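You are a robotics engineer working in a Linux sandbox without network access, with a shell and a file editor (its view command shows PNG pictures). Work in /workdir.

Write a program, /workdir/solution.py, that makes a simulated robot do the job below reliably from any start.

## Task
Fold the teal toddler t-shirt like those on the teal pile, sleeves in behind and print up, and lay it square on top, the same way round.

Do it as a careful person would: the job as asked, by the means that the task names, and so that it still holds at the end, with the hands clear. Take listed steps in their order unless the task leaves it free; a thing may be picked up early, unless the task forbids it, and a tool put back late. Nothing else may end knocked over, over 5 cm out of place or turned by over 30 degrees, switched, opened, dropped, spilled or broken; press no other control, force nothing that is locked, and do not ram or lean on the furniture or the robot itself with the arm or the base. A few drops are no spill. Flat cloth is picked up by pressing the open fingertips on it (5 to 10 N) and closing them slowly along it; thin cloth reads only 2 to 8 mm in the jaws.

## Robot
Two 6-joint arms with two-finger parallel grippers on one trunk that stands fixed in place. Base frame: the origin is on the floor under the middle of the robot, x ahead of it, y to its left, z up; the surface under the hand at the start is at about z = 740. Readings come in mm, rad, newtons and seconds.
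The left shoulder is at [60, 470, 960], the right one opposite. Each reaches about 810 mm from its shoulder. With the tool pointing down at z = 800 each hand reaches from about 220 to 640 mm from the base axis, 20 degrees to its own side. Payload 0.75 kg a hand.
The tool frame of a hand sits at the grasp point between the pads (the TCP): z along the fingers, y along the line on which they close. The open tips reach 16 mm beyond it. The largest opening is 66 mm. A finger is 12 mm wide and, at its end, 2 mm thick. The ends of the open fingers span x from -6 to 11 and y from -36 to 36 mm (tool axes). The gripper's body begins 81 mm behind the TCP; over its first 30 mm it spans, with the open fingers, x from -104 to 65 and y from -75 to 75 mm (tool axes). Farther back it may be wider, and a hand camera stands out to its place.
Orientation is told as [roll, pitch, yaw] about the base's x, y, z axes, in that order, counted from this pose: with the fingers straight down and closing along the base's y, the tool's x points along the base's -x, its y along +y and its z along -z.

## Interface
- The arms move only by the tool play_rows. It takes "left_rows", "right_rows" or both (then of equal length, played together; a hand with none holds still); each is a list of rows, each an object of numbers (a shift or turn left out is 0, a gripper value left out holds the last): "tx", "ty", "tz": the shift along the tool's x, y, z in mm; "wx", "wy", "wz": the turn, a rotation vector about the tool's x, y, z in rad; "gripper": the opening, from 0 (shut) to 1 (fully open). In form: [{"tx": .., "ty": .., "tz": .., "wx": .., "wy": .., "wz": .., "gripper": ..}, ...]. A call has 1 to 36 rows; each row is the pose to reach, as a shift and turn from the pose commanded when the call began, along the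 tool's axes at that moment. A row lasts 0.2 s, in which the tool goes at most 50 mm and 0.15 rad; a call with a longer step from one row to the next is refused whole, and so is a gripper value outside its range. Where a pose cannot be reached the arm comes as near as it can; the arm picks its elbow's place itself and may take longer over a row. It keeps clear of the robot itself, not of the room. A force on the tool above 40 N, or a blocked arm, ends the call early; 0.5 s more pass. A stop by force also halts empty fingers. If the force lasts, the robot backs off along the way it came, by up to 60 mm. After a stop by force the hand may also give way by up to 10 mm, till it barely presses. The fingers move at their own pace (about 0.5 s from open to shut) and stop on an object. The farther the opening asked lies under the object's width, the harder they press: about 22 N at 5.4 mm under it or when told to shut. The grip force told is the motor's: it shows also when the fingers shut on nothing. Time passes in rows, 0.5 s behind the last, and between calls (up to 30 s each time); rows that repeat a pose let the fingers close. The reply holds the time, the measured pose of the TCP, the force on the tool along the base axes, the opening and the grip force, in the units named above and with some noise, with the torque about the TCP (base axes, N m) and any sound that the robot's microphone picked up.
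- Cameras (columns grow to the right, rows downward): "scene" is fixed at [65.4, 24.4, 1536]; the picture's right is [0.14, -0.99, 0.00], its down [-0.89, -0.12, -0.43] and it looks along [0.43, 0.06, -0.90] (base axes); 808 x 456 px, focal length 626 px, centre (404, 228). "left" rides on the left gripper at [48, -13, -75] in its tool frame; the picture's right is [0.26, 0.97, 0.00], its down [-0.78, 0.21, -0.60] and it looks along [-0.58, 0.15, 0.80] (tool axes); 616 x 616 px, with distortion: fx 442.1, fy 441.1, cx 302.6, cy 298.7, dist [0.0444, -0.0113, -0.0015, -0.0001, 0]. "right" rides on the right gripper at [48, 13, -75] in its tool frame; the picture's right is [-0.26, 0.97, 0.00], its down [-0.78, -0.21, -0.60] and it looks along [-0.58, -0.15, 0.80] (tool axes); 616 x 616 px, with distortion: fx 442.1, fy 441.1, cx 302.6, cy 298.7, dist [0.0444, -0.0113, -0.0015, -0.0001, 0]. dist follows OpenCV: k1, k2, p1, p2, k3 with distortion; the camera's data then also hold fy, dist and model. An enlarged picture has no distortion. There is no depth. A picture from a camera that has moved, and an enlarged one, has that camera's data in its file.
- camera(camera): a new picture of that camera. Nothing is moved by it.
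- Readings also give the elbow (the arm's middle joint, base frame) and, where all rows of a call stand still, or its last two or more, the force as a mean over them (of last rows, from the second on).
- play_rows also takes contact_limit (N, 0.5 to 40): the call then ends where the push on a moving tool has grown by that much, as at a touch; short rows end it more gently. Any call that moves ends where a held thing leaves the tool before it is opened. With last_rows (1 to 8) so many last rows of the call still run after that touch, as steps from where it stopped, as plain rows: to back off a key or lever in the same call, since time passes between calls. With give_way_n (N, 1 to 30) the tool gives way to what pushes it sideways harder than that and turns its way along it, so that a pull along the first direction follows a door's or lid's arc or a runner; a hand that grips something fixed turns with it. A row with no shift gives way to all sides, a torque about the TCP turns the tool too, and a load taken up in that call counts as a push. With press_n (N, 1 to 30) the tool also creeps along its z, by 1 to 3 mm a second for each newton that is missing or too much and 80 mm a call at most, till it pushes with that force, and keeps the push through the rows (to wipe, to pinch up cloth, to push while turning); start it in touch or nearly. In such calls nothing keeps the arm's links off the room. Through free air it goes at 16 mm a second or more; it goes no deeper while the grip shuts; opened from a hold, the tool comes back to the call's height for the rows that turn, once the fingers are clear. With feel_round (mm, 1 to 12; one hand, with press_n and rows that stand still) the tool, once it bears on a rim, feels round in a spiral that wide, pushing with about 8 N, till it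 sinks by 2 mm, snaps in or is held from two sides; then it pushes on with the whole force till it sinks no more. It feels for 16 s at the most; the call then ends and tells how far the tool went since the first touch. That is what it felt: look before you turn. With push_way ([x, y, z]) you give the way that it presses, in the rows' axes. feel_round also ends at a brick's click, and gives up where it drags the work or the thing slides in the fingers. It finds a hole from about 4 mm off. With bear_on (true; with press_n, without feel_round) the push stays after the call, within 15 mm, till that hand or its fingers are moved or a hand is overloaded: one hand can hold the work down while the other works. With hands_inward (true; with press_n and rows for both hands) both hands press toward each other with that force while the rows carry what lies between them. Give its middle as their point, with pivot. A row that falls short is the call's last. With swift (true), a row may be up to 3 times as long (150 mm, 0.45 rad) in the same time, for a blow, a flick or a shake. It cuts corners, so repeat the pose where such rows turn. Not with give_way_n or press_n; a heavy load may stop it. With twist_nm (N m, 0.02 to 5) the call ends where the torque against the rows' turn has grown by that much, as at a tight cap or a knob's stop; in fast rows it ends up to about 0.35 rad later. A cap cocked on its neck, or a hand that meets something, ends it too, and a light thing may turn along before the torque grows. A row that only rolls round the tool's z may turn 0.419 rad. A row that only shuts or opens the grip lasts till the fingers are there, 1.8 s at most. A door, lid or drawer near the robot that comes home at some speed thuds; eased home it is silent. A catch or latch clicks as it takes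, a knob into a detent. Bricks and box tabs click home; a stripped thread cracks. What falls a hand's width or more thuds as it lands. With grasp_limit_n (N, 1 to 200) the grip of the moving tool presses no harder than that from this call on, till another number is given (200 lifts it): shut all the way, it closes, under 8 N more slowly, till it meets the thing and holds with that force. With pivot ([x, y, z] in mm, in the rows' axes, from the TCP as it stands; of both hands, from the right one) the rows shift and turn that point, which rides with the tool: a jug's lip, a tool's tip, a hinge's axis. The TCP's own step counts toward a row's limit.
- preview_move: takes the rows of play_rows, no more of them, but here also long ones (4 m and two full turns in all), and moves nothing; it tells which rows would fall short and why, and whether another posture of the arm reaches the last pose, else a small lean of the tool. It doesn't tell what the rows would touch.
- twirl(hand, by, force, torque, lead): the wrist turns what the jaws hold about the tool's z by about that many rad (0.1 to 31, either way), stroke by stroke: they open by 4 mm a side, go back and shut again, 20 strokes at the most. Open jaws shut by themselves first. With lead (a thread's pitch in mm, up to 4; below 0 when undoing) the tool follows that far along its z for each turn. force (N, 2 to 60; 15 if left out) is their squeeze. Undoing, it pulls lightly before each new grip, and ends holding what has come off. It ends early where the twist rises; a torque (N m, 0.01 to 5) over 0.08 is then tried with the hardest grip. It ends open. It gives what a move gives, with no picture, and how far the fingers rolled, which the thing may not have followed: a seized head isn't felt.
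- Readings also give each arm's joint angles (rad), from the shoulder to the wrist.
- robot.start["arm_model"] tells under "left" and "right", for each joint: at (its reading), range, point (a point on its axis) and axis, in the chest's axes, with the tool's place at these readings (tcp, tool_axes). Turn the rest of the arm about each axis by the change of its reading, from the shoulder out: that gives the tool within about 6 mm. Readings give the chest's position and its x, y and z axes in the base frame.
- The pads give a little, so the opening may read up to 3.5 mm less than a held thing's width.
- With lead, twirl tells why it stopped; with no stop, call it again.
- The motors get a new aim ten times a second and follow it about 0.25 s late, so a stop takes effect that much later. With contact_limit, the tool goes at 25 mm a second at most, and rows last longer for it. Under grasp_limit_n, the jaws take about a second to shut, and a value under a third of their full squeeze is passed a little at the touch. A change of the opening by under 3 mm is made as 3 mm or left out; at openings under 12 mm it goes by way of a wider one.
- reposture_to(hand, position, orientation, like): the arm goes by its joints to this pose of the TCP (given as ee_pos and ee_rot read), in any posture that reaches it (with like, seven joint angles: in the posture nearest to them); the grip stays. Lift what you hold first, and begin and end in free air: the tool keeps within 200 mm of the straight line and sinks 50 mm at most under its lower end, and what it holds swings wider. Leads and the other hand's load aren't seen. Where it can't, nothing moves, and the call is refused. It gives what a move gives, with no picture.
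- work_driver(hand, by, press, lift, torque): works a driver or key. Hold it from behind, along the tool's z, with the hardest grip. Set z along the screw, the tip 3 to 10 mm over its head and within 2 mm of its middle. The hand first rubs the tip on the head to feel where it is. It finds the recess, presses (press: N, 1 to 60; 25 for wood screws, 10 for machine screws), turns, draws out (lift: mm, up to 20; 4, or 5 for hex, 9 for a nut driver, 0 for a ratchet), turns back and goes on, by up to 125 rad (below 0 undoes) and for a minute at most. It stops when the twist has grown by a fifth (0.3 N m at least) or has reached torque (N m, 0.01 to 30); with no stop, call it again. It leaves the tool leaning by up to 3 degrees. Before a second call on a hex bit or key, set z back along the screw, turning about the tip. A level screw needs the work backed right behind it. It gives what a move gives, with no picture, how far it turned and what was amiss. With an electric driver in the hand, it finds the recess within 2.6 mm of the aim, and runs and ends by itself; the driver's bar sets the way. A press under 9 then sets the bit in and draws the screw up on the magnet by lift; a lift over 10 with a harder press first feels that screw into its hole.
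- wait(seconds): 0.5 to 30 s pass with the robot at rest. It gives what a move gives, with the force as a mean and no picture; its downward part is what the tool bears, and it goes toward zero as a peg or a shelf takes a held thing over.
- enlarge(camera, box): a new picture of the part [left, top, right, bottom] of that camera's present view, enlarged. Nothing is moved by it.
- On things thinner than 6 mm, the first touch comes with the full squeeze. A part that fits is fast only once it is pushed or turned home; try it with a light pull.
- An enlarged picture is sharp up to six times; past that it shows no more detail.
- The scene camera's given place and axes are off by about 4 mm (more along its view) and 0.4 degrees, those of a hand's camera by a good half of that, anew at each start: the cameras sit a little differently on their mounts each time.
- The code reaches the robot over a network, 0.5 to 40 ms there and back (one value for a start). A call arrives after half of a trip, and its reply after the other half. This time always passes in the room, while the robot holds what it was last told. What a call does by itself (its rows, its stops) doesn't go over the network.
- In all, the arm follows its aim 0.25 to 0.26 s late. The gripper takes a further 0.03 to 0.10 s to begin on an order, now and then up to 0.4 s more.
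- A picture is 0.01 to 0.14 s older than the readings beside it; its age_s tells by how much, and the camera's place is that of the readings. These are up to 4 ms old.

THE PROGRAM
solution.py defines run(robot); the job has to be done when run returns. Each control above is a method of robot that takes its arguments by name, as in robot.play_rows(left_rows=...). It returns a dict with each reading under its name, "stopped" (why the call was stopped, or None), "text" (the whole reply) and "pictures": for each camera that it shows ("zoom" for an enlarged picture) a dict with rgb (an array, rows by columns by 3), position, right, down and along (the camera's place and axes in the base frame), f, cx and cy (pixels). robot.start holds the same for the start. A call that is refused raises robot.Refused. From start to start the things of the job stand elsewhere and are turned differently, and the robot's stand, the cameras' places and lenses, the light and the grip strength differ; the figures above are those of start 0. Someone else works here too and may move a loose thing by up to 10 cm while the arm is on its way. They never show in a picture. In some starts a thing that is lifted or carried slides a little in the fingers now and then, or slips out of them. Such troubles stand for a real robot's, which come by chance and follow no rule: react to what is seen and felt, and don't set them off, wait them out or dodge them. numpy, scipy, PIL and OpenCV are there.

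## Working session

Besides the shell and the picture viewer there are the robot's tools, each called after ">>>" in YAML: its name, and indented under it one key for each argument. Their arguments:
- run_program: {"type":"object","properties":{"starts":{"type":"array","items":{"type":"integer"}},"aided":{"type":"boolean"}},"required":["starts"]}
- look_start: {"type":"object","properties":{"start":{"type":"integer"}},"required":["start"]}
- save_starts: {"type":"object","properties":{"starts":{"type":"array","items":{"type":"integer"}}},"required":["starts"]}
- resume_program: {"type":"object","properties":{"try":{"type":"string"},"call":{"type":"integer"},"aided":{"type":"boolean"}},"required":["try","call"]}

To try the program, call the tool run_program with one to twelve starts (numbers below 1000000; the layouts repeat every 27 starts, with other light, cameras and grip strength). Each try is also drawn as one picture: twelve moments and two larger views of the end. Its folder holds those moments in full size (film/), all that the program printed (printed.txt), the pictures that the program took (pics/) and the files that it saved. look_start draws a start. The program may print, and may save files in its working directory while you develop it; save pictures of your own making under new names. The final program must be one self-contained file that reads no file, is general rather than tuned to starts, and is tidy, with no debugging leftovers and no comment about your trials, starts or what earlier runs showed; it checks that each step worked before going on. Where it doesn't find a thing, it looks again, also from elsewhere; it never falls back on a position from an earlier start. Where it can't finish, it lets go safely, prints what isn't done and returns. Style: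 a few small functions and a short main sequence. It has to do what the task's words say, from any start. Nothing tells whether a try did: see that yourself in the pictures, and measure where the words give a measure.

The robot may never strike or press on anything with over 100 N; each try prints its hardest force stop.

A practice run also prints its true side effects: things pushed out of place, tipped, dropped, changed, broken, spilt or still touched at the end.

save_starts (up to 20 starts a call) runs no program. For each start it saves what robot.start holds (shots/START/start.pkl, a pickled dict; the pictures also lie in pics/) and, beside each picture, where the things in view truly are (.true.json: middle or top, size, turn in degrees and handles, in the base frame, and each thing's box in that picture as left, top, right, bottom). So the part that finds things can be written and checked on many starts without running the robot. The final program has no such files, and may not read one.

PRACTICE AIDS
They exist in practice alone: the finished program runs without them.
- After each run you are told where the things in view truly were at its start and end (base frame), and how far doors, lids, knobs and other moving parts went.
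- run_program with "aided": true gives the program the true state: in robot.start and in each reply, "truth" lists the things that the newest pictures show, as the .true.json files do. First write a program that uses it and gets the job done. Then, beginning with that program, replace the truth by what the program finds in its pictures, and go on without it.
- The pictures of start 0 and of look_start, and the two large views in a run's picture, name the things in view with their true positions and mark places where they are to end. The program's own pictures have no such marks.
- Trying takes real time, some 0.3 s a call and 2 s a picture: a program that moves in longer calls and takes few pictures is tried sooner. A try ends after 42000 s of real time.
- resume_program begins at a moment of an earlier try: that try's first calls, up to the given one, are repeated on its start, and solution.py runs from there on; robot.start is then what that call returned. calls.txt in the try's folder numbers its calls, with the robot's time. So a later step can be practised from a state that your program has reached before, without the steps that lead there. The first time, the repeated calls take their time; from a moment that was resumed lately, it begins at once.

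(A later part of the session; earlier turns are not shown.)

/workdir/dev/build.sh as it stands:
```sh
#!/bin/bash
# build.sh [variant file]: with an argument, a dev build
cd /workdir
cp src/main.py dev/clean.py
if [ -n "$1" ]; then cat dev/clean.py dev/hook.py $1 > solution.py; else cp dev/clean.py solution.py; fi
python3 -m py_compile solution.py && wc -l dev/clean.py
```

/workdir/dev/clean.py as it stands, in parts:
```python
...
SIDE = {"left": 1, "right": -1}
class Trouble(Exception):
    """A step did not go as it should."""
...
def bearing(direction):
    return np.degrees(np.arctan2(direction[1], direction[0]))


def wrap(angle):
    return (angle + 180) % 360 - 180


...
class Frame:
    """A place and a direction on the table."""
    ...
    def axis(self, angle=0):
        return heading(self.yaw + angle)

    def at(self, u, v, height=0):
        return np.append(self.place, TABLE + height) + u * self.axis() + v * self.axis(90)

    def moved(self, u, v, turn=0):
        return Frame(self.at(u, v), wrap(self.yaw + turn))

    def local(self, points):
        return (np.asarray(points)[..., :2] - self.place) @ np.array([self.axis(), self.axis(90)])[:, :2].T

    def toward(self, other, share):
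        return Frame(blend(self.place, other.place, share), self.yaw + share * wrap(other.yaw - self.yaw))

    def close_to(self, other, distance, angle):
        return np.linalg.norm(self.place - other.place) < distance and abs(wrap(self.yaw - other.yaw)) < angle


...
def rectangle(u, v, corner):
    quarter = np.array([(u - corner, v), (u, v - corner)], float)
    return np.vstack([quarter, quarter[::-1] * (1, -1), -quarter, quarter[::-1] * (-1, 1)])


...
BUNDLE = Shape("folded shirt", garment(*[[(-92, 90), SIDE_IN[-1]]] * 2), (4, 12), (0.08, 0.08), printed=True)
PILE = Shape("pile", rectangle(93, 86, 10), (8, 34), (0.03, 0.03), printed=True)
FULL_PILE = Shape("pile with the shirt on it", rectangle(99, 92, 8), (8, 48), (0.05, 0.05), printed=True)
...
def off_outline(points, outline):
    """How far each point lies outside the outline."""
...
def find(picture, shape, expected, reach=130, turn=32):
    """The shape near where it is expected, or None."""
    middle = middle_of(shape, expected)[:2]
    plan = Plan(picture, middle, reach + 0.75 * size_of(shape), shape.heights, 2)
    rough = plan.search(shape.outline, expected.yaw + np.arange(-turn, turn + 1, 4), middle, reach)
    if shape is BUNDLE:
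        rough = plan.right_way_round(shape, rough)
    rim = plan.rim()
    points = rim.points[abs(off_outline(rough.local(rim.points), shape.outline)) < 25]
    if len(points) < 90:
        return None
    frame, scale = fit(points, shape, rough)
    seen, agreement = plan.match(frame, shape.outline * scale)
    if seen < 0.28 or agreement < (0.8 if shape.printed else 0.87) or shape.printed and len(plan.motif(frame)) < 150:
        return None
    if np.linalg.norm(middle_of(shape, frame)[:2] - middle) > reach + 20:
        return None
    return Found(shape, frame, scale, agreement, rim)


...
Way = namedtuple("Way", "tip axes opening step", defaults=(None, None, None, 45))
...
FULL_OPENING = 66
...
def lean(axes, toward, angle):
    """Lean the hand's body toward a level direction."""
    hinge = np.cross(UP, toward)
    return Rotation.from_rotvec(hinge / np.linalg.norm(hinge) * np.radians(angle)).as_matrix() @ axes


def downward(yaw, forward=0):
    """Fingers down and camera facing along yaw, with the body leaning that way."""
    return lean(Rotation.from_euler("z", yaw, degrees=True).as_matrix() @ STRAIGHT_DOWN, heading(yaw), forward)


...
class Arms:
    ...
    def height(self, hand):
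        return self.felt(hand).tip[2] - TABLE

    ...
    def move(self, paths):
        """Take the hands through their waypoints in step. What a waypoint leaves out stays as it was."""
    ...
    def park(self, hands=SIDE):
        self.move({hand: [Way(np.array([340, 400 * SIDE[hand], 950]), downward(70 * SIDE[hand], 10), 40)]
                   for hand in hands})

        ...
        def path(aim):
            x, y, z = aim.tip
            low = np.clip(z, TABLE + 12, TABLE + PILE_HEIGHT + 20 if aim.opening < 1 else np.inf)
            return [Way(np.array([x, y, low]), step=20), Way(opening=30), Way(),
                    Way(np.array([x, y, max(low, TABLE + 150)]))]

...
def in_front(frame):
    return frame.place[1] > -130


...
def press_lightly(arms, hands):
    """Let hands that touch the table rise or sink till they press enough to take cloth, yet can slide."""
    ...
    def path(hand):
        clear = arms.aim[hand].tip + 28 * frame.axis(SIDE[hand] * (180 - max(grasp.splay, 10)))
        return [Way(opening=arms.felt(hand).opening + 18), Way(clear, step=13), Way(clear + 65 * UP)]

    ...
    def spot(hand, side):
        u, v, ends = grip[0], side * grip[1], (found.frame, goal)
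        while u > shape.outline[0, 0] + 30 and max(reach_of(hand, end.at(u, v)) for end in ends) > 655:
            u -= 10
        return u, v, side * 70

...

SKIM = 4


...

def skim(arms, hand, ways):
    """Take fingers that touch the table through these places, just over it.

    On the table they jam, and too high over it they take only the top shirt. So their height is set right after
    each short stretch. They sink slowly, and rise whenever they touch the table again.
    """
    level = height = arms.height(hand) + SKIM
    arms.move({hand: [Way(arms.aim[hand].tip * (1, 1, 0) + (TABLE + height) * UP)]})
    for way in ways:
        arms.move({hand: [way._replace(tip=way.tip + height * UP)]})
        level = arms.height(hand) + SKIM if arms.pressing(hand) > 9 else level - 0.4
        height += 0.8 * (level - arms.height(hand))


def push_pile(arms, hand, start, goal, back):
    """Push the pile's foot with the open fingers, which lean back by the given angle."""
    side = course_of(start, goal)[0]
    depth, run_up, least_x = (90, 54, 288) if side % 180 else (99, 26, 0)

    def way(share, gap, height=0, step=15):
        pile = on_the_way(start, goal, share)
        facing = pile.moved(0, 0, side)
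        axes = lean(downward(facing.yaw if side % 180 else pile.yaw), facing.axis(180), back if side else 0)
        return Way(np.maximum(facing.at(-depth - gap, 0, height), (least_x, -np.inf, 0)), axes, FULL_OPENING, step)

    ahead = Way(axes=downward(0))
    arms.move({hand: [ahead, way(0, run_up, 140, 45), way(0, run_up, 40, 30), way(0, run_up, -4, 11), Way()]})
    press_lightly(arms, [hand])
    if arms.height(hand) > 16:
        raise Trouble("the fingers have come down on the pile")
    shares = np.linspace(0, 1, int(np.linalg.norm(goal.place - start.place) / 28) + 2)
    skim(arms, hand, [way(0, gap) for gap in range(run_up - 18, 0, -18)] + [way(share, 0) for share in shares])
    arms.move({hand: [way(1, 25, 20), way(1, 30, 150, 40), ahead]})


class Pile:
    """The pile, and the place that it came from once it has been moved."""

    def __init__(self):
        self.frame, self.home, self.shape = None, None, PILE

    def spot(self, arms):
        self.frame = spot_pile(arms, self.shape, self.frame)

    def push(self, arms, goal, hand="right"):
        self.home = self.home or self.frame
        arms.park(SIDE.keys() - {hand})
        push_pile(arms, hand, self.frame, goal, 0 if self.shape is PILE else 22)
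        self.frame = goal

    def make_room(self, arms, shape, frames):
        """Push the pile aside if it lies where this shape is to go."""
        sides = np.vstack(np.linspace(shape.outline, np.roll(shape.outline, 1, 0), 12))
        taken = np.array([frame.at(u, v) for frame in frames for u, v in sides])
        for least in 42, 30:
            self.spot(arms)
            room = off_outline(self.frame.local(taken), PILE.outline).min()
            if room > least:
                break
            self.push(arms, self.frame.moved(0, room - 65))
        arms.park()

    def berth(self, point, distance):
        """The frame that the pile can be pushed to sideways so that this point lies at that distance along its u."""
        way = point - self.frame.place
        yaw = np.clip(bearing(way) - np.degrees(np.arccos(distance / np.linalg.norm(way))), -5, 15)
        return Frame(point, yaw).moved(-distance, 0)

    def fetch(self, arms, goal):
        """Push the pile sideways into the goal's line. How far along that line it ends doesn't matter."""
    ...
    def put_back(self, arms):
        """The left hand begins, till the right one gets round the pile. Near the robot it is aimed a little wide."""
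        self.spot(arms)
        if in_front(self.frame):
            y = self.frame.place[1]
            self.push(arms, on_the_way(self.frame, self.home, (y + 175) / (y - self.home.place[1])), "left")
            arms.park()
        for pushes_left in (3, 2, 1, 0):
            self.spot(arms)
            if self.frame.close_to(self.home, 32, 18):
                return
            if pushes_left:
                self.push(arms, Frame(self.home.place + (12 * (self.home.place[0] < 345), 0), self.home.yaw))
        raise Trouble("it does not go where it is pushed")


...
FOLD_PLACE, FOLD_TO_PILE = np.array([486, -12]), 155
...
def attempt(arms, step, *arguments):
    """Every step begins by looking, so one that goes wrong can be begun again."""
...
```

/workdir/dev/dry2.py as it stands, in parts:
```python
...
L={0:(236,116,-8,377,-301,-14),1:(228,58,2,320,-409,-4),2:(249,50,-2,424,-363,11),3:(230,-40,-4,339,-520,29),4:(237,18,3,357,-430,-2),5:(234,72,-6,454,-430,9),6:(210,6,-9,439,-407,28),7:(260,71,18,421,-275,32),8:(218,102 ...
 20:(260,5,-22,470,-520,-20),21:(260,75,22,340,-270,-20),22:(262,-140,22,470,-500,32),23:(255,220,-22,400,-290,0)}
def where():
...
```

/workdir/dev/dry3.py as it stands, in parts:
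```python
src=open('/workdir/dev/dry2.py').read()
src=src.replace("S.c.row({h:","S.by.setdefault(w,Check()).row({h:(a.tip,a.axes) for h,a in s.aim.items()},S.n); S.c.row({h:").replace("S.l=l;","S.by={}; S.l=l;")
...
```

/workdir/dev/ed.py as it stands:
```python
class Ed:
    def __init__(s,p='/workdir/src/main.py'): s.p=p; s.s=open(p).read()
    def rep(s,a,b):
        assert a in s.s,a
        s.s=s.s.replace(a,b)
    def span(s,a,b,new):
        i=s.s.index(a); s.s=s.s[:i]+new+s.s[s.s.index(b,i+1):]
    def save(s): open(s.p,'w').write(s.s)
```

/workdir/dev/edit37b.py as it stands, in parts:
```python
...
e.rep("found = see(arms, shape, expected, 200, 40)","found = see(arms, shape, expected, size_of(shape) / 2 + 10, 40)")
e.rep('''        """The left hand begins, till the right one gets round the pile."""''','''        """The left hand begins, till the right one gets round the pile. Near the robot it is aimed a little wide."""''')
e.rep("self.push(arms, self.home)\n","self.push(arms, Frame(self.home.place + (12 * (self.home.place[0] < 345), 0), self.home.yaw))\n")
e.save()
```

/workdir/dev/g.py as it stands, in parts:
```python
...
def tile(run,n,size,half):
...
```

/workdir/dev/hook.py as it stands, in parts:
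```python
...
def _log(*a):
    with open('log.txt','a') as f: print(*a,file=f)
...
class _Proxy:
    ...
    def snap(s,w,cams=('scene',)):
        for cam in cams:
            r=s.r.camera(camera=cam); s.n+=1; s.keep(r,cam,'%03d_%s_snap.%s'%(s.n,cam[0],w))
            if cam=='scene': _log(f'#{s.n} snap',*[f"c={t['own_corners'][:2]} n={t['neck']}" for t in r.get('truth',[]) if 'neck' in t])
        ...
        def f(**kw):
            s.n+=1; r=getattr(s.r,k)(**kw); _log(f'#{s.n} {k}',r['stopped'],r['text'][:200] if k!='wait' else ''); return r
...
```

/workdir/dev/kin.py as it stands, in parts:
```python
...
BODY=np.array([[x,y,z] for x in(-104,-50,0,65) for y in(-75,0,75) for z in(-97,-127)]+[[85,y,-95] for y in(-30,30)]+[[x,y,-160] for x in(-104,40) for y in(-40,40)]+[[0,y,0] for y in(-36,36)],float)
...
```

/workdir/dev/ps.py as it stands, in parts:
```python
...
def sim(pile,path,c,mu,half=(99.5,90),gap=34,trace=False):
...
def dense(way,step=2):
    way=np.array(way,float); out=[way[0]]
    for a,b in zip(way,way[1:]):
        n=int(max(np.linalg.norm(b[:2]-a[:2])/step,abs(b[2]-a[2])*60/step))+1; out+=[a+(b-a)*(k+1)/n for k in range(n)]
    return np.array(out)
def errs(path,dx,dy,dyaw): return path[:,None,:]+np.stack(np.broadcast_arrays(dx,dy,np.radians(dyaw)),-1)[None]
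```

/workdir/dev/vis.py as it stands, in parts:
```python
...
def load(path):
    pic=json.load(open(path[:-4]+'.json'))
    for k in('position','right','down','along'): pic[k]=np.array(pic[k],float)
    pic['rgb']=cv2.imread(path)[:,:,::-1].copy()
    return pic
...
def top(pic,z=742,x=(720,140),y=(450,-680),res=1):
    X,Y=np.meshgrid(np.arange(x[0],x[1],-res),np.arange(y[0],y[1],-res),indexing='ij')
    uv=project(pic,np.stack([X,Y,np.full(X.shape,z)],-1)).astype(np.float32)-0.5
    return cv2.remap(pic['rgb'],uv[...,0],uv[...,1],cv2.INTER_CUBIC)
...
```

View /workdir/m.png

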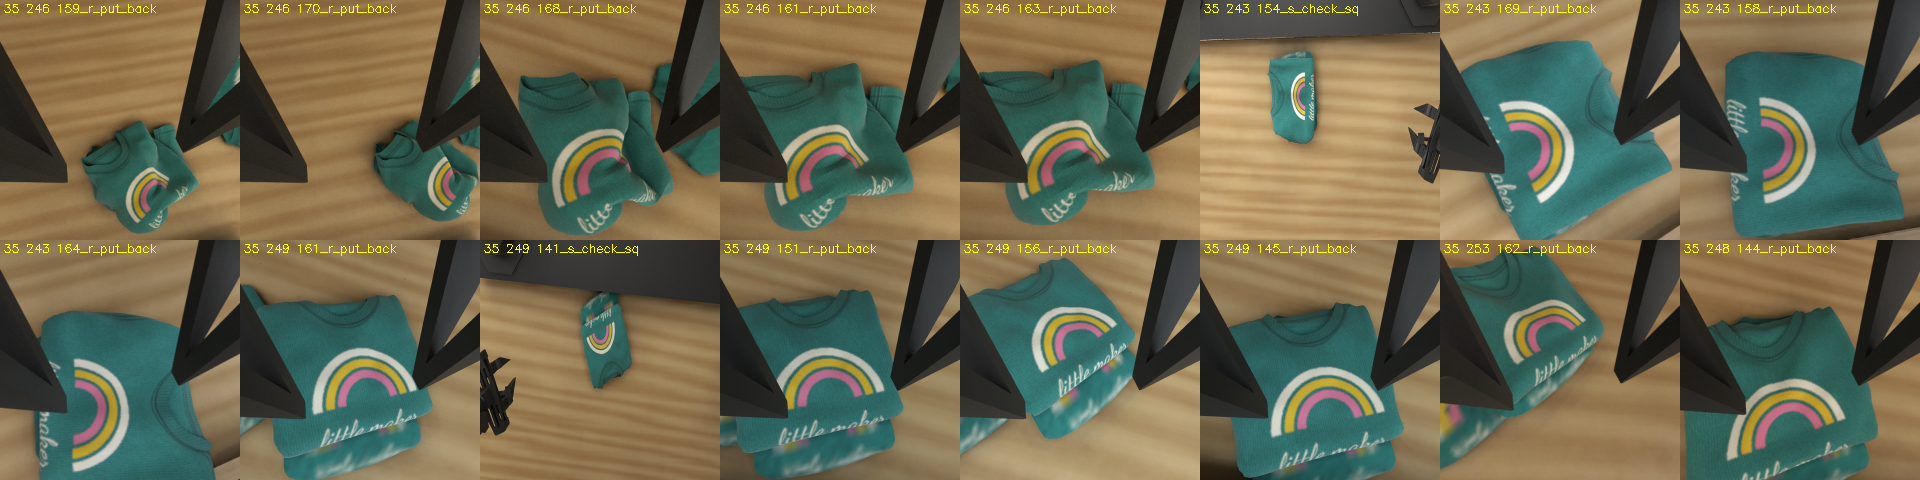

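```bash
cd /workdir; python3 - <<'E'
import sys; sys.path.insert(0,'dev')
from ed import Ed
e=Ed()
e.rep("    if shape is BUNDLE:\n        rough","    if shape.printed:\n        rough")
e.span("SKIM = 4\n","def skim(",'''Face = namedtuple("Face", "depth run_up least_x")

END, FLANK = Face(99, 26, 0), Face(90, 54, 288)
STRIDE, SKIM = 28, 4
FRICTION_RADIUS = 64


def face_for(course):
    return FLANK if course % 180 else END


def route(start, goal):
    """The quarter of the pile in which its goal lies, and the frames through which it can be pushed that way.

    The pile swings off the fingers unless they share the push. So its bends are gentle, and it slips sideways
    only to the outside of a bend, as far as balances the twist that turns it.
    """
    course = 90 * round(bearing(start.toward(goal, 0.5).local(goal.place)) / 90)
    face, distance = face_for(course), max(np.linalg.norm(goal.place - start.place), STRIDE)
    count = int(distance / STRIDE) + 1

    def frames(plan):
        result = [start]
        for turn, slip in plan[1:].reshape(-1, 2):
            result.append(result[-1].moved(0, 0, course + turn / 2).moved(plan[0], slip, turn / 2 - course))
        return result

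    def cost(plan):
        way, (turn, slip) = frames(plan), plan[1:].reshape(-1, 2).T / plan[0]
        twist = FRICTION_RADIUS ** 2 * np.radians(turn)
        too_near = [max(face.least_x - frame.place[0] + face.depth * frame.axis(course)[0], 0) for frame in way]
        miss = np.append(goal.local(way[-1].place), wrap(way[-1].yaw - goal.yaw))
        return np.r_[(face.depth * slip + twist) / 8, twist / 16, np.divide(too_near, 4), miss / 2.5]

    return course, frames(least_squares(cost, np.r_[distance / count, np.zeros(2 * count)]).x)


''')
e.span("def push_pile(","class Pile:",'''def push_pile(arms, hand, course, frames, back):
    """Push the pile's foot through these frames with the open fingers, which lean back by the given angle."""
    depth, run_up, least_x = face_for(course)

    def way(pile, gap, height=0, step=15):
        facing = pile.moved(0, 0, course)
        axes = lean(downward(facing.yaw if course % 180 else pile.yaw), facing.axis(180), back if course else 0)
        return Way(np.maximum(facing.at(-depth - gap, 0, height), (least_x, -np.inf, 0)), axes, FULL_OPENING, step)

    ahead, first, last = Way(axes=downward(0)), frames[0], frames[-1]
    arms.move({hand: [ahead, way(first, run_up, 140, 45), way(first, run_up, 40, 30), way(first, run_up, -4, 11), Way()]})
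    press_lightly(arms, [hand])
    if arms.height(hand) > 16:
        raise Trouble("the fingers have come down on the pile")
    skim(arms, hand, [way(first, gap) for gap in range(run_up - 18, 0, -18)] + [way(frame, 0) for frame in frames])
    arms.move({hand: [way(last, 25, 20), way(last, 30, 150, 40), ahead]})


''')
e.rep('''    ahead, first, last = Way(axes=downward(0)), frames[0], frames[-1]
    arms.move({hand: [ahead, way(first, run_up, 140, 45), way(first, run_up, 40, 30), way(first, run_up, -4, 11), Way()]})
''','''    ahead, first, last = Way(axes=downward(0)), frames[0], frames[-1]
    descent = [way(first, run_up, height, step) for height, step in [(140, 45), (40, 30), (-4, 11)]]
    arms.move({hand: [ahead, *descent, Way()]})
''')
e.span("    def push(self","    def make_room(",'''    def push(self, arms, goal, hand="right"):
        """Push the pile toward the goal, with the left hand only as far as that reaches."""
        course, frames = route(self.frame, goal)
        frames = [frame for frame in frames if hand == "right" or frame.place[1] > -195]
        self.home = self.home or self.frame
        arms.park(SIDE.keys() - {hand})
        push_pile(arms, hand, course, frames, 0 if self.shape is PILE else 22)
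        self.frame = frames[-1]

''')
e.span('''        """The left hand begins, till''',"        for pushes_left",'''        """The left hand begins, till the right one gets round the pile."""
        self.spot(arms)
        if in_front(self.frame):
            self.push(arms, self.home, "left")
            arms.park()
''')
e.rep("self.push(arms, Frame(self.home.place + (12 * (self.home.place[0] < 345), 0), self.home.yaw))","self.push(arms, self.home)")
e.save()
E
dev/build.sh
cat > dev/v1.py <<'E'
def VARIANT(n): return {}
_push=push_pile
def push_pile(arms,hand,course,frames,back):
    start,goal=frames[0],frames[-1]
    _log('   push',hand,start.place.round(),round(start.yaw),'->',goal.place.round(),round(goal.yaw)); return _push(arms,hand,course,frames,back)
_ppush=Pile.push
def _snap_push(s,arms,goal,hand="right"):
    _ppush(s,arms,goal,hand)
    if s.shape is FULL_PILE:
        arms.park()
        arms.robot.snap('after_push'); 
Pile.push=_snap_push
E
cat > dev/ps3.py <<'E'
import sys; sys.path.insert(0,'/workdir/dev')
from ps import *
exec(open('/workdir/dev/clean.py').read())
import time
def path_of(course,fr):
    depth,run,lx=face_for(course)
    w=np.array([[max(f.at(-depth-g,0)[0],lx),f.at(-depth-g,0)[1],np.radians(f.yaw)] for f,g in [(fr[0].moved(0,0,course),run)]+[(f.moved(0,0,course),0) for f in fr]]); w[:,2]=np.unwrap(w[:,2]); return dense(w)
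box=np.vstack(np.linspace(rectangle(99,90,5),np.roll(rectangle(99,90,5),1,0),12))
for e in [(396,-324,-23),(389,-398,-21),(431,-444,-17),(363,-399,-24),(444,-385,-11),(522,-497,34),(520,-500,-24),(470,-330,-24),(339,-520,29),(320,-409,-4),(330,-350,33),(330,-350,-24),(480,-430,20),(520,-400,0),(520,-350,30)]:
    p=Pile(); p.frame=h=Frame(e,e[2]); g=p.berth(FOLD_PLACE,FOLD_TO_PILE); t=time.time(); c,fr=route(h,g); t=time.time()-t
    b=g.moved(252,0); pts=np.array([b.at(u,v) for u,v in box*(92/99,1)])
    clear=min(off_outline(f.local(pts),rectangle(99,90,5)).min() for f in fr)
    c2,f2=route(g,h); L=[f for f in f2 if f.place[1]>-195]; c3,f3=route(L[-1],h)
    print(e,g.place.round(),round(g.yaw),f't {t:.2f} clear {clear:.0f} yaws {min(f.yaw for f in fr):.0f}..{max(f.yaw for f in fr):.0f} miss',g.local(fr[-1].place).round(),' left to',L[-1].place.round(),round(L[-1].yaw),c2,c3,'miss',h.local(f3[-1].place).round(),round(f3[-1].yaw-h.yaw))
print('corrections'); rng=np.random.default_rng(1); res=[]
for k in range(40):
    h=Frame((rng.uniform(330,500),rng.uniform(-500,-300)),rng.uniform(-24,33)); q=h.moved(*rng.normal(0,40,2),rng.normal(0,18)); q0=q; cc,mu=rng.uniform(50,85),rng.uniform(.4,1.2); n=0
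    bias=rng.normal(0,8,2); ye=rng.normal(0,4)
    while n<3 and not q.close_to(h,32,18):
        c,fr=route(q,h); r=sim([[*q.place,np.radians(q.yaw)]],errs(path_of(c,fr),[bias[0]],[bias[1]],[ye]),cc,mu)[0]; q=Frame(r,np.degrees(r[2])); n+=1
    res.append((n,q.close_to(h,32,18)))
    if n>1: print(h.local(q0.place).round(),round(q0.yaw-h.yaw),'->',n,h.local(q.place).round(),round(q.yaw-h.yaw),h.place.round())
print(np.bincount([r[0] for r in res]),np.mean([r[1] for r in res]))
E
python3 dev/ps3.py
```

```text
912 dev/clean.py
(396, -324, -23) [335. -45.] 12 t 0.11 clear 20 yaws -23..30 miss [1. 0.]  left to [ 378. -194.] 10 -90 -90 miss [-0. -0.] 1
(389, -398, -21) [333. -36.] 9 t 0.14 clear 33 yaws -21..23 miss [0. 0.]  left to [ 365. -189.] 12 -90 -90 miss [-0. -0.] 1
(431, -444, -17) [335. -48.] 14 t 0.08 clear 34 yaws -17..28 miss [0. 0.]  left to [ 373. -179.] 19 -90 -90 miss [-0. -0.] 1
(363, -399, -24) [332. -25.] 5 t 0.07 clear 34 yaws -24..18 miss [0. 0.]  left to [ 353. -184.] 8 -90 -90 miss [-0. -0.] 1
(444, -385, -11) [336. -52.] 15 t 0.07 clear 27 yaws -11..31 miss [0. 0.]  left to [ 379. -179.] 22 -90 -90 miss [-0. -0.] 1
(522, -497, 34) [336. -52.] 15 t 0.10 clear 61 yaws 15..34 miss [-0.  0.]  left to [ 373. -181.] 20 -90 -90 miss [-0. -0.] 0
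(520, -500, -24) [336. -52.] 15 t 0.19 clear 11 yaws -24..43 miss [0. 0.]  left to [ 383. -179.] 32 -90 -90 miss [-0. -0.] 1
(470, -330, -24) [336. -52.] 15 t 0.08 clear -17 yaws -24..49 miss [1. 1.]  left to [ 402. -189.] 31 -90 -90 miss [-0. -1.] 2
(339, -520, 29) [331. -14.] 1 t 0.29 clear 60 yaws -9..29 miss [-0.  0.]  left to [ 326. -175.] -5 -90 -90 miss [ 0. -0.] -1
(320, -409, -4) [331.  -8.] -2 t 0.07 clear 59 yaws -4..-0 miss [0. 0.]  left to [ 327. -168.] -1 -90 -90 miss [-0. -0.] 0
(330, -350, 33) [331. -12.] 0 t 0.11 clear 60 yaws -11..33 miss [-1.  0.]  left to [ 319. -193.] 1 -90 -90 miss [ 1. -1.] -2
(330, -350, -24) [331. -12.] 0 t 0.07 clear 37 yaws -24..11 miss [0. 0.]  left to [ 339. -194.] -1 -90 -90 miss [-0. -0.] 1
(480, -430, 20) [336. -52.] 15 t 0.09 clear 54 yaws 15..22 miss [0. 0.]  left to [ 375. -181.] 22 -90 -90 miss [-0. -0.] 0
(520, -400, 0) [336. -52.] 15 t 0.09 clear 13 yaws 0..40 miss [0. 0.]  left to [ 382. -175.] 34 -90 -90 miss [-0. -0.] 1
(520, -350, 30) [336. -52.] 15 t 0.04 clear 34 yaws 16..34 miss [0. 0.]  left to [ 384. -180.] 36 -90 -90 miss [-0. -0.] 0
corrections
[ 6 34] 1.0
```

```bash
cd /workdir; python3 - <<'E'
import sys; sys.path.insert(0,'dev')
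from ed import Ed
e=Ed()
e.rep("FRICTION_RADIUS = 64\n","FRICTION_RADIUS, PASSING_ROOM = 64, 52\n")
e.rep("def route(start, goal):","def route(start, goal, avoid):")
e.rep('''        too_near = [max(face.least_x - frame.place[0] + face.depth * frame.axis(course)[0], 0) for frame in way]
        miss = np.append(goal.local(way[-1].place), wrap(way[-1].yaw - goal.yaw))
        return np.r_[(face.depth * slip + twist) / 8, twist / 16, np.divide(too_near, 4), miss / 2.5]
''','''        to_robot = [frame.place[0] - face.depth * frame.axis(course)[0] - face.least_x for frame in way]
        to_cloth = off_outline(np.reshape([frame.local(point) for frame in way for point in avoid], (-1, 2)), PILE.outline)
        cramped = np.minimum(np.r_[to_robot, to_cloth - PASSING_ROOM], 0)
        miss = np.append(goal.local(way[-1].place), wrap(way[-1].yaw - goal.yaw))
        return np.r_[(face.depth * slip + twist) / 8, twist / 16, cramped / 4, miss / 2.5]
''')
e.rep('''        to_cloth = off_outline(np.reshape([frame.local(point) for frame in way for point in avoid], (-1, 2)), PILE.outline)
        cramped = np.minimum(np.r_[to_robot, to_cloth - PASSING_ROOM], 0)
''','''        passed = np.reshape([frame.local(point) for frame in way for point in avoid], (-1, 2))
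        cramped = np.minimum(np.r_[to_robot, off_outline(passed, PILE.outline) - PASSING_ROOM], 0)
''')
e.rep('def push(self, arms, goal, hand="right"):','def push(self, arms, goal, hand="right", avoid=()):')
e.rep("route(self.frame, goal)","route(self.frame, goal, avoid)")
e.rep('''    def fetch(self, arms, goal):
        """Push the pile sideways into the goal's line. How far along that line it ends doesn't matter."""
''','''    def fetch(self, arms, goal, corner):
        """Push the pile sideways past the shirt's corner into the goal's line, no matter how far along it."""
''')
e.rep('''            self.push(arms, goal)
            arms.park()
            self.frame = see''','''            self.push(arms, goal, avoid=[corner])
            arms.park()
            self.frame = see''')
e.rep("attempt(arms, pile.fetch, berth)","attempt(arms, pile.fetch, berth, bundle.at(*BUNDLE.outline[-1]))")
e.save()
E
dev/build.sh; python3 -c "
exec(open('dev/clean.py').read()); print(BUNDLE.outline[[0,-1]])"
sed -i 's/c,fr=route(h,g)/c,fr=route(h,g,[g.moved(252,0).at(-92,-90)])/; s/route(g,h)/route(g,h,())/; s/route(L\[-1\],h)/route(L[-1],h,())/; s/route(q,h)/route(q,h,())/' dev/ps3.py
python3 - <<'E'
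s=open('/workdir/dev/ps3.py').read()
s=s.replace("    print(e,","    N=200; rng=np.random.default_rng(0); P=errs(path_of(c,fr),rng.normal(-2,10,N),rng.normal(-3,10,N),rng.normal(0,4,N)); q=sim(np.tile([*h.place,np.radians(h.yaw)],(N,1)),P,rng.uniform(50,85,N),rng.uniform(.4,1.2,N)); ok=(abs(wrap(np.degrees(q[:,2]-P[-1,:,2])+c))<6).mean()\n    print(e,'stable',ok,round(fr[-1].yaw),")
open('/workdir/dev/ps3.py','w').write(s)
E
python3 dev/ps3.py
```

```text
914 dev/clean.py
[[-92.  90.]
 [-92. -90.]]
(396, -324, -23) stable 0.985 13 [335. -45.] 12 t 0.26 clear 45 yaws -23..27 miss [-0.  0.]  left to [ 378. -194.] 10 -90 -90 miss [-0. -0.] 1
(389, -398, -21) stable 0.995 9 [333. -36.] 9 t 0.14 clear 46 yaws -21..22 miss [0. 0.]  left to [ 365. -189.] 12 -90 -90 miss [-0. -0.] 1
(431, -444, -17) stable 1.0 14 [335. -48.] 14 t 0.29 clear 47 yaws -17..27 miss [0. 0.]  left to [ 373. -179.] 19 -90 -90 miss [-0. -0.] 1
(363, -399, -24) stable 0.995 5 [332. -25.] 5 t 0.16 clear 46 yaws -24..17 miss [0. 0.]  left to [ 353. -184.] 8 -90 -90 miss [-0. -0.] 1
(444, -385, -11) stable 0.995 15 [336. -52.] 15 t 0.24 clear 46 yaws -11..31 miss [-0.  0.]  left to [ 379. -179.] 22 -90 -90 miss [-0. -0.] 1
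(522, -497, 34) stable 0.99 15 [336. -52.] 15 t 0.25 clear 61 yaws 15..34 miss [-0.  0.]  left to [ 373. -181.] 20 -90 -90 miss [-0. -0.] 0
(520, -500, -24) stable 0.98 15 [336. -52.] 15 t 0.66 clear 47 yaws -24..44 miss [-0.  0.]  left to [ 383. -179.] 32 -90 -90 miss [-0. -0.] 1
(470, -330, -24) stable 0.83 15 [336. -52.] 15 t 0.37 clear 43 yaws -24..55 miss [-1.  1.]  left to [ 402. -189.] 31 -90 -90 miss [-0. -1.] 2
(339, -520, 29) stable 0.99 1 [331. -14.] 1 t 0.62 clear 60 yaws -9..29 miss [-0.  0.]  left to [ 326. -175.] -5 -90 -90 miss [ 0. -0.] -1
(320, -409, -4) stable 1.0 -2 [331.  -8.] -2 t 0.20 clear 59 yaws -4..-0 miss [0. 0.]  left to [ 327. -168.] -1 -90 -90 miss [-0. -0.] 0
(330, -350, 33) stable 0.99 -1 [331. -12.] 0 t 0.27 clear 60 yaws -11..33 miss [-1.  0.]  left to [ 319. -193.] 1 -90 -90 miss [ 1. -1.] -2
(330, -350, -24) stable 1.0 0 [331. -12.] 0 t 0.28 clear 46 yaws -24..10 miss [0. 0.]  left to [ 339. -194.] -1 -90 -90 miss [-0. -0.] 1
(480, -430, 20) stable 1.0 15 [336. -52.] 15 t 0.14 clear 54 yaws 15..22 miss [0. 0.]  left to [ 375. -181.] 22 -90 -90 miss [-0. -0.] 0
(520, -400, 0) stable 0.995 15 [336. -52.] 15 t 0.32 clear 47 yaws 0..45 miss [-0.  0.]  left to [ 382. -175.] 34 -90 -90 miss [-0. -0.] 1
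(520, -350, 30) stable 1.0 15 [336. -52.] 15 t 0.25 clear 47 yaws 15..39 miss [-0.  0.]  left to [ 384. -180.] 36 -90 -90 miss [-0. -0.] 0
corrections
[ 6 34] 1.0
```

```bash
cd /workdir; python3 - <<'E'
s=open('dev/dry2.py').read()
s=s.replace(" 20:(260,5,-22,470,-520,-20),21:(260,75,22,340,-270,-20),22:(262,-140,22,470,-500,32),23:(255,220,-22,400,-290,0)}",
""" 14:(240,14,16,394,-319,-23),15:(233,11,0,339,-398,-11),16:(224,57,15,357,-259,23),17:(237,-103,14,356,-478,26),18:(202,-12,-4,385,-397,-20),19:(236,52,0,437,-449,-14),20:(259,-52,-10,522,-499,34),21:(224,55,3,334,-344,-14),22:(212,88,-6,330,-363,-7),23:(227,-16,5,475,-430,20),24:(207,37,-4,365,-409,-21),25:(204,9,3,425,-366,-1),
 30:(260,5,-22,470,-520,-20),31:(260,75,22,340,-270,-20),32:(262,-140,22,470,-500,32),33:(255,220,-22,400,-290,0),34:(240,0,0,520,-500,-24),35:(240,60,0,470,-330,-24),36:(240,0,0,520,-400,0),37:(240,60,0,325,-350,33),38:(240,60,0,325,-350,-24)}""")
open('dev/dry2.py','w').write(s)
E
cat dev/kin.py | sed -n 1,80p; timeout 570 python3 dev/dry2.py 2>&1 | sed "s/'\(left\|right\) plate': ([0-9.]*, '[0-9]*lay_on_pile.release'),\? \?//g"
```

```text
import numpy as np
SH={'left':np.array([60,470,960.]),'right':np.array([60,-470,960.])}
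def joints(h,tip,R):
    """az, q2, q3, q4, q5, q6 (deg) on the start's branch"""
    w=tip-216*R[:,2]-SH[h]; az=np.arctan2(w[1],w[0]); r=np.hypot(w[0],w[1]); d=np.hypot(r,w[2])
    c=(306**2+d*d-300**2)/(2*306*d)
    if c>1: return None
    up=np.arctan2(r,w[2])-np.arccos(c); e=np.array([np.cos(az),np.sin(az),0]); z=np.array([0,0,1.])
    E=306*(np.sin(up)*e+np.cos(up)*z); f=(w-E)/300; a=np.cross(z,e); dn=np.cross(a,f)
    t=R[:,2]; q5=np.arccos(t@f); q4=np.arctan2(t@a,t@dn)
    a2=np.cross(f,t); a2/=np.linalg.norm(a2)
    q6=np.arctan2(np.cross(a2,R[:,1])@t,a2@R[:,1])
    return np.degrees([az,up-0.196,np.arccos(np.clip(E@f/306,-1,1)),q4,q5,q6])
BODY=np.array([[x,y,z] for x in(-104,-50,0,65) for y in(-75,0,75) for z in(-97,-127)]+[[85,y,-95] for y in(-30,30)]+[[x,y,-160] for x in(-104,40) for y in(-40,40)]+[[0,y,0] for y in(-36,36)],float)
class Check:
    def __init__(s): s.worst={}; s.prev={}
    def note(s,k,v,tag):
        if k not in s.worst or v<s.worst[k][0]: s.worst[k]=(round(float(v),1),tag)
    def row(s,P,tag):
        for h,(p,R) in P.items():
            q=joints(h,p,R)
            if q is None: s.note(h+' reach',-99,tag); continue
            s.note(h+' q2',70-q[1],tag); s.note(h+' q5',126-q[4],tag); s.note(h+' q5min',q[4],tag)
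            if h in s.prev: q[5]+=360*np.round((s.prev[h][5]-q[5])/360)
            s.note(h+' roll',175-abs(q[5]),tag); s.prev[h]=q
            B=p+BODY@R.T; s.note(h+' plate',np.max([B[:,0]-180,B[:,2]-850],0).min(),tag); s.note(h+' table',B[:-2,2].min()-740,tag)
        A,B=[p+BODY@R.T for p,R in P.values()]; n=P['left'][0]-P['right'][0]; n[2]=0; n/=np.linalg.norm(n)
        s.note('hands',(A@n).min()-(B@n).max(),tag)
if __name__=='__main__':
    import pickle; from scipy.spatial.transform import Rotation as Rot
    for s in(0,1):
      st=pickle.load(open(f'/workdir/shots/{s}/start.pkl','rb'))
      for h in SH:
        R=Rot.from_euler('xyz',st[h+'_ee_rot']).as_matrix()@np.diag([-1,1,-1]); print(joints(h,np.array(st[h+'_ee_pos'])+16*R[:,2],R).round(1),np.degrees(st[h+'_joint angles']).round(1))
0 261 {}
1 250 {}
2 245 {}
3 261 {'right plate': (-3.8, '135put_back.push.push_pile')}
4 250 {}
5 251 {}
6 250 {}
7 280 {}
8 245 {'right table': (14.2, '63meet_pile.bring.slide')}
9 265 {}
10 248 {}
11 248 {}
12 252 {}
13 251 {}
14 262 {}
15 239 {'right table': (14.9, '59meet_pile.bring.slide')}
16 276 {}
17 257 {'right plate': (12.9, '131put_back.push.push_pile')}
18 248 {}
19 251 {}
20 260 {}
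21 244 {}
22 246 {}
23 251 {}
24 247 {}
25 244 {}
30 257 {}
31 262 {'right table': (14.9, '16centre.bring.slide')}
32 257 {}
33 263 {}
34 250 {'right plate': (5.8, '111put_back.push.push_pile')}
35 266 {}
36 243 {'right plate': (-0.7, '109put_back.push.push_pile.skim')}
37 251 {'right plate': (-4.7, '122put_back.push.push_pile.skim')}
38 247 {'right plate': (13.0, '67meet_pile.fetch.push.push_pile')}
```

```bash
cd /workdir; grep -h -B3 "TROUBLE.*out of reach" runs/03[5-9]*/log.txt runs/040*/log.txt | cut -c1-330 | head -50; echo; grep -h "put_back.push" runs/040_start354/log.txt | tail -8 | cut -c1-150; grep -h "put_back.push" runs/040_start364/log.txt | tail -5 | cut -c1-150
```

```text
   find folded shirt None exp [583. -15.] -2 -> None
#118 pic scene bring.see teal t:[576.0, -17.0, 752.0],None c=[[666.0, -2.0, 749.0], [662.0, -44.0, 749.0]] n=[665.0, -23.0, 761.0] folded:[320.0, -409.0, 770.0],-94.0 folded:[325.0, -404.0, 750.0],-96.0
   find folded shirt None exp [583. -15.] -2 -> None
TROUBLE bring.see.look_down a place is out of reach
--
   find folded shirt None exp [583. -15.] -2 -> None
#135 pic scene bring.see teal t:[589.0, -19.0, 752.0],None c=[[679.0, 4.0, 749.0], [677.0, -43.0, 749.0]] n=[679.0, -20.0, 758.0] folded:[320.0, -409.0, 770.0],-94.0 folded:[325.0, -404.0, 750.0],-96.0
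   find folded shirt None exp [583. -15.] -2 -> None
TROUBLE bring.see.look_down a place is out of reach
--
   find folded shirt None exp [583. -15.] -1 -> None
#157 pic scene lay_on_pile.see teal t:[589.0, -19.0, 752.0],None c=[[679.0, 4.0, 749.0], [677.0, -43.0, 749.0]] n=[679.0, -20.0, 758.0] folded:[344.0, -7.0, 770.0],-86.0 folded:[350.0, -16.0, 750.0],-87.0
   find folded shirt None exp [583. -15.] -1 -> None
TROUBLE lay_on_pile.see.look_down a place is out of reach
--
   find folded shirt None exp [583. -15.] -1 -> None
#164 pic scene lay_on_pile.see teal t:[589.0, -19.0, 752.0],None c=[[679.0, 4.0, 749.0], [677.0, -43.0, 749.0]] n=[679.0, -20.0, 758.0] folded:[344.0, -7.0, 770.0],-86.0 folded:[350.0, -16.0, 750.0],-87.0
   find folded shirt None exp [583. -15.] -1 -> None
TROUBLE lay_on_pile.see.look_down a place is out of reach
--
   find folded shirt None exp [583. -15.] -1 -> None
#171 pic scene lay_on_pile.see teal t:[589.0, -19.0, 752.0],None c=[[679.0, 4.0, 749.0], [677.0, -43.0, 749.0]] n=[679.0, -20.0, 758.0] folded:[344.0, -7.0, 770.0],-86.0 folded:[350.0, -16.0, 750.0],-87.0
   find folded shirt None exp [583. -15.] -1 -> None
TROUBLE lay_on_pile.see.look_down a place is out of reach
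--
#112 pic scene bring.see teal t:[565.0, 13.0, 752.0],None c=[[635.0, 66.0, 749.0], [650.0, 17.0, 752.0]] n=[659.0, 41.0, 755.0] folded:[446.0, -387.0, 770.0],-96.0 folded:[451.0, -383.0, 750.0],-99.0
   motif 111
   find folded shirt [0.35 0.99] exp [580.  13.] 15 -> None
TROUBLE bring.see.look_down a place is out of reach
--
   find folded shirt None exp [580.  13.] 15 -> None
#129 pic scene bring.see teal t:[588.0, 3.0, 752.0],None c=[[655.0, 62.0, 749.0], [675.0, 11.0, 752.0]] n=[682.0, 37.0, 753.0] folded:[446.0, -387.0, 770.0],-96.0 folded:[451.0, -383.0, 750.0],-99.0
   find folded shirt None exp [580.  13.] 15 -> None
TROUBLE bring.see.look_down a place is out of reach
--
   find folded shirt [0.78 0.79] exp [577.  14.] -344 -> None
#151 pic scene lay_on_pile.see teal t:[588.0, 3.0, 752.0],None c=[[655.0, 62.0, 749.0], [675.0, 11.0, 752.0]] n=[682.0, 37.0, 753.0] folded:[345.0, -52.0, 770.0],-67.0 folded:[356.0, -55.0, 750.0],-70.0
   find folded shirt [0.78 0.78] exp [577.  14.] -344 -> None
TROUBLE lay_on_pile.see.look_down a place is out of reach
--
   find folded shirt [0.78 0.79] exp [577.  14.] -344 -> None
#158 pic scene lay_on_pile.see teal t:[588.0, 3.0, 752.0],None c=[[655.0, 62.0, 749.0], [675.0, 11.0, 752.0]] n=[682.0, 37.0, 753.0] folded:[345.0, -52.0, 770.0],-67.0 folded:[356.0, -55.0, 750.0],-70.0
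   find folded shirt [0.78 0.79] exp [577.  14.] -344 -> None
TROUBLE lay_on_pile.see.look_down a place is out of reach
--
   find folded shirt [0.78 0.79] exp [577.  14.] -344 -> None
#165 pic scene lay_on_pile.see teal t:[588.0, 3.0, 752.0],None c=[[655.0, 62.0, 749.0], [675.0, 11.0, 752.0]] n=[682.0, 37.0, 753.0] folded:[345.0, -52.0, 770.0],-67.0 folded:[356.0, -55.0, 750.0],-70.0
   find folded shirt [0.78 0.79] exp [577.  14.] -344 -> None
TROUBLE lay_on_pile.see.look_down a place is out of reach
--

#218 t=304.7 put_back.push.push_pile.push_pile.skim R [ 355 -288  745] e=[ 1 14  0] F=[ 9 16  2] g=65.8/0  
#219 t=305.9 put_back.push.push_pile.push_pile.skim R [ 349 -315  743] e=[ 2 14  2] F=[ 7 13  4] g=65.8/0  
#220 t=306.8 put_back.push.push_pile.push_pile.skim R [ 342 -342  741] e=[ 4 19  3] F=[ 5 17  8] g=65.8/0  
#221 t=307.7 put_back.push.push_pile.push_pile.skim R [ 334 -370  739] e=[ 5 20  5] F=[ 5 17 10] g=65.8/0  
#222 t=308.8 put_back.push.push_pile.push_pile.skim R [ 325 -399  742] e=[ 5 17  2] F=[ 6 14 10] g=65.8/0  
#223 t=309.9 put_back.push.push_pile.push_pile.skim R [ 316 -430  745] e=[ 5 12 -1] F=[ 5 14  7] g=65.8/0  
#224 t=311.2 put_back.push.push_pile.push_pile.skim R [ 306 -462  748] e=[ 1  5 -4] F=[ 7  4 -7] g=66.1/0  
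#225 t=314.5 put_back.push.push_pile.push_pile R [ 290 -437  890] e=[-2  1  0] F=[-9 -1 -4] g=66.1/0  
#208 t=282.8 put_back.push.push_pile.push_pile.skim R [ 343 -253  753] e=[-2  0 -8] F=[ 7 10 -7] g=66.0/0  
#209 t=283.8 put_back.push.push_pile.push_pile.skim R [ 335 -280  752] e=[-1 -1 -6] F=[ 6  9 -8] g=66.0/0  
#210 t=284.8 put_back.push.push_pile.push_pile.skim R [ 326 -308  750] e=[ 0 -1 -5] F=[ 6  8 -7] g=66.0/0  
#211 t=285.9 put_back.push.push_pile.push_pile.skim R [ 315 -338  748] e=[ 1  4 -3] F=[ 6  9 -3] g=65.8/0  
#212 t=289.6 put_back.push.push_pile.push_pile R [ 306 -309  890] e=[-2 -1 -2] F=[-2  0 -6] g=66.0/0  
```

```bash
cd /workdir; grep -h "TROUBLE" runs/03[6-9]*/log.txt runs/040*/log.txt | cut -c1-110 | sed 's/row [0-9]*//; s/at [0-9]* N.*//' | sort | uniq -c | sort -rn; grep -h -B4 -A1 "TROUBLE put_back" runs/039_start334/log.txt | cut -c1-420 | head -30; python3 - <<'E'
import sys; sys.path.insert(0,'/workdir/dev')
from vis import *
import glob
ims=[]
for s in (0,5,9,12):
    p=load(glob.glob(f'/workdir/shots/{s}/pics/*scene.png')[0]); ims.append(top(p,850,(400,-100),(650,-650),2.8))
save(np.hstack(ims))
E
```

```text
      6 TROUBLE put_back.push.push_pile.push_pile the fingers have come down on the pile
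      4 TROUBLE put_back.push.push_pile stopped in  (left hand): the force on the tool passed its limit 
      3 TROUBLE put_back.spot.spot_pile the pile is not to be seen
      3 TROUBLE put_back.push.push_pile.push_pile a place is out of reach
      3 TROUBLE put_back.push.push_pile a place is out of reach
      2 TROUBLE let_go stopped in  (left hand): the held thing left the tool; the commanded pose is now the measu
      2 TROUBLE fold_in.pinch stopped in  (left hand): the force on the tool passed its limit 
      2 TROUBLE fetch.spot.spot_pile the pile is not to be seen
      1 TROUBLE lay_on_pile.release stopped in  (left hand): the arm was blocked (arm near the robot's body); the
      1 TROUBLE lay_on_pile.pinch stopped in  (right hand): the force on the tool passed its limit 
      1 TROUBLE fold_in_half.release stopped in  (right hand): the arm was blocked (arm near the robot's body); t
      1 TROUBLE fold_in_half.pinch stopped in  (right hand): the force on the tool passed its limit 
      1 TROUBLE fold_in_half.pinch stopped in  (left hand): the force on the tool passed its limit 
      1 TROUBLE fold_in.pinch.check_held the cloth is not in the fingers
      1 TROUBLE fetch.see the pile is not to be seen
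      1 TROUBLE fetch.push.push_pile stopped in  (right hand): the force on the tool passed its limit 
      1 TROUBLE bring.slide stopped in  (right hand): the force on the tool passed its limit 
#163 pic right put_back.spot.spot_pile.look_down teal t:[324.0, -44.0, 792.0],None c=[[395.0, 15.0, 791.0], [408.0, -44.0, 790.0]] n=[412.0, 3.0, 785.0] folded:[333.0, -37.0, 770.0],-67.0 folded:[343.0, -43.0, 750.0],-70.0
   motif 1474
   find pile with the shirt on it [0.64 1.  ] exp [335. -39.] 24 -> [319. -46.] 24.4 size [195. 189.]
   push left [319. -46.] 24 -> [ 362. -175.] 19
TROUBLE put_back.push.push_pile.push_pile a place is out of reach
#165 t=239.0 put_back.push.push_pile.push_pile L [259  85 736] e=[ 3 -3 24] F=[0 0 5] g=65.5/0  left hand out of reach, approached as far as the arm can: row 25 (row 25: the arm would meet the robot's body; short by 7.0 mm and 0.0 rad)
--
#169 pic right put_back.spot.spot_pile.look_down teal t:[324.0, -44.0, 792.0],None c=[[395.0, 15.0, 791.0], [408.0, -44.0, 790.0]] n=[412.0, 3.0, 785.0] folded:[333.0, -37.0, 770.0],-67.0 folded:[343.0, -43.0, 750.0],-70.0
   motif 1385
   find pile with the shirt on it [0.68 1.  ] exp [319. -46.] 24 -> [320. -45.] 23.6 size [192. 187.]
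   push left [320. -45.] 24 -> [ 363. -175.] 19
TROUBLE put_back.push.push_pile.push_pile a place is out of reach
#171 t=256.6 put_back.push.push_pile.push_pile L [262  87 736] e=[ 1  2 23] F=[ 1 -1  5] g=63.5/0  left hand out of reach, approached as far as the arm can: row 25 (row 25: the arm would meet the robot's body; short by 12.0 mm and 0.0 rad)
--
#175 pic right put_back.spot.spot_pile.look_down teal t:[324.0, -44.0, 792.0],None c=[[395.0, 15.0, 791.0], [408.0, -44.0, 790.0]] n=[412.0, 3.0, 785.0] folded:[333.0, -37.0, 770.0],-67.0 folded:[343.0, -43.0, 750.0],-70.0
   motif 1409
   find pile with the shirt on it [0.69 1.  ] exp [320. -45.] 24 -> [319. -46.] 23.9 size [192. 187.]
   push left [319. -46.] 24 -> [ 362. -175.] 19
TROUBLE put_back.push.push_pile.push_pile a place is out of reach
#177 t=274.4 put_back.push.push_pile.push_pile L [261  86 736] e=[ 0 -1 24] F=[ 1 -1  6] g=66.0/0  left hand out of reach, approached as far as the arm can: row 25 (row 25: the arm would meet the robot's body; short by 12.0 mm and 0.0 rad)
```

View /workdir/m.png

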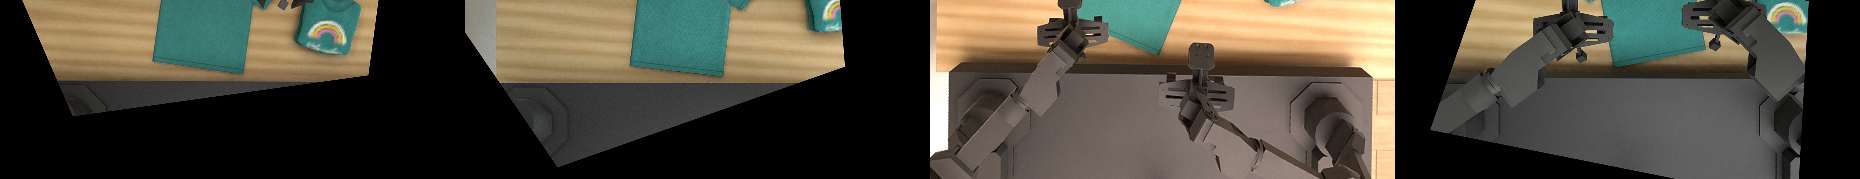

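```bash
cd /workdir; python3 - <<'E'
import sys; sys.path.insert(0,'dev')
from kin import BODY
exec(open('dev/clean.py').read())
def margin(x,yaw,course,back,h=4):
    f=Frame((0,0),yaw+course); R=lean(downward(f.yaw),f.axis(180),back); B=np.array([x,0,740+h])+BODY@R.T
    return np.max([B[:,0]-180,B[:,2]-850],0).min()
print('334:',margin(259,24,-90,22,-4),margin(262,24,-90,22,19),' 354 end',margin(306,32,-90,22,8),margin(290,32,-90,22,20))
for course,back in((-90,22),(90,0)):
    print(course,[(yaw,next(x for x in range(220,340) if margin(x,yaw,course,back)>5)) for yaw in range(-40,50,10)])
E
```

```text
334: -28.808210620197286 -25.41259467905593  354 end 5.248845901203879 -4.795816588000093
-90 [(-40, 249), (-30, 255), (-20, 259), (-10, 261), (0, 261), (10, 278), (20, 293), (30, 304), (40, 312)]
90 [(-40, 285), (-30, 283), (-20, 278), (-10, 271), (0, 261), (10, 277), (20, 292), (30, 302), (40, 310)]
```

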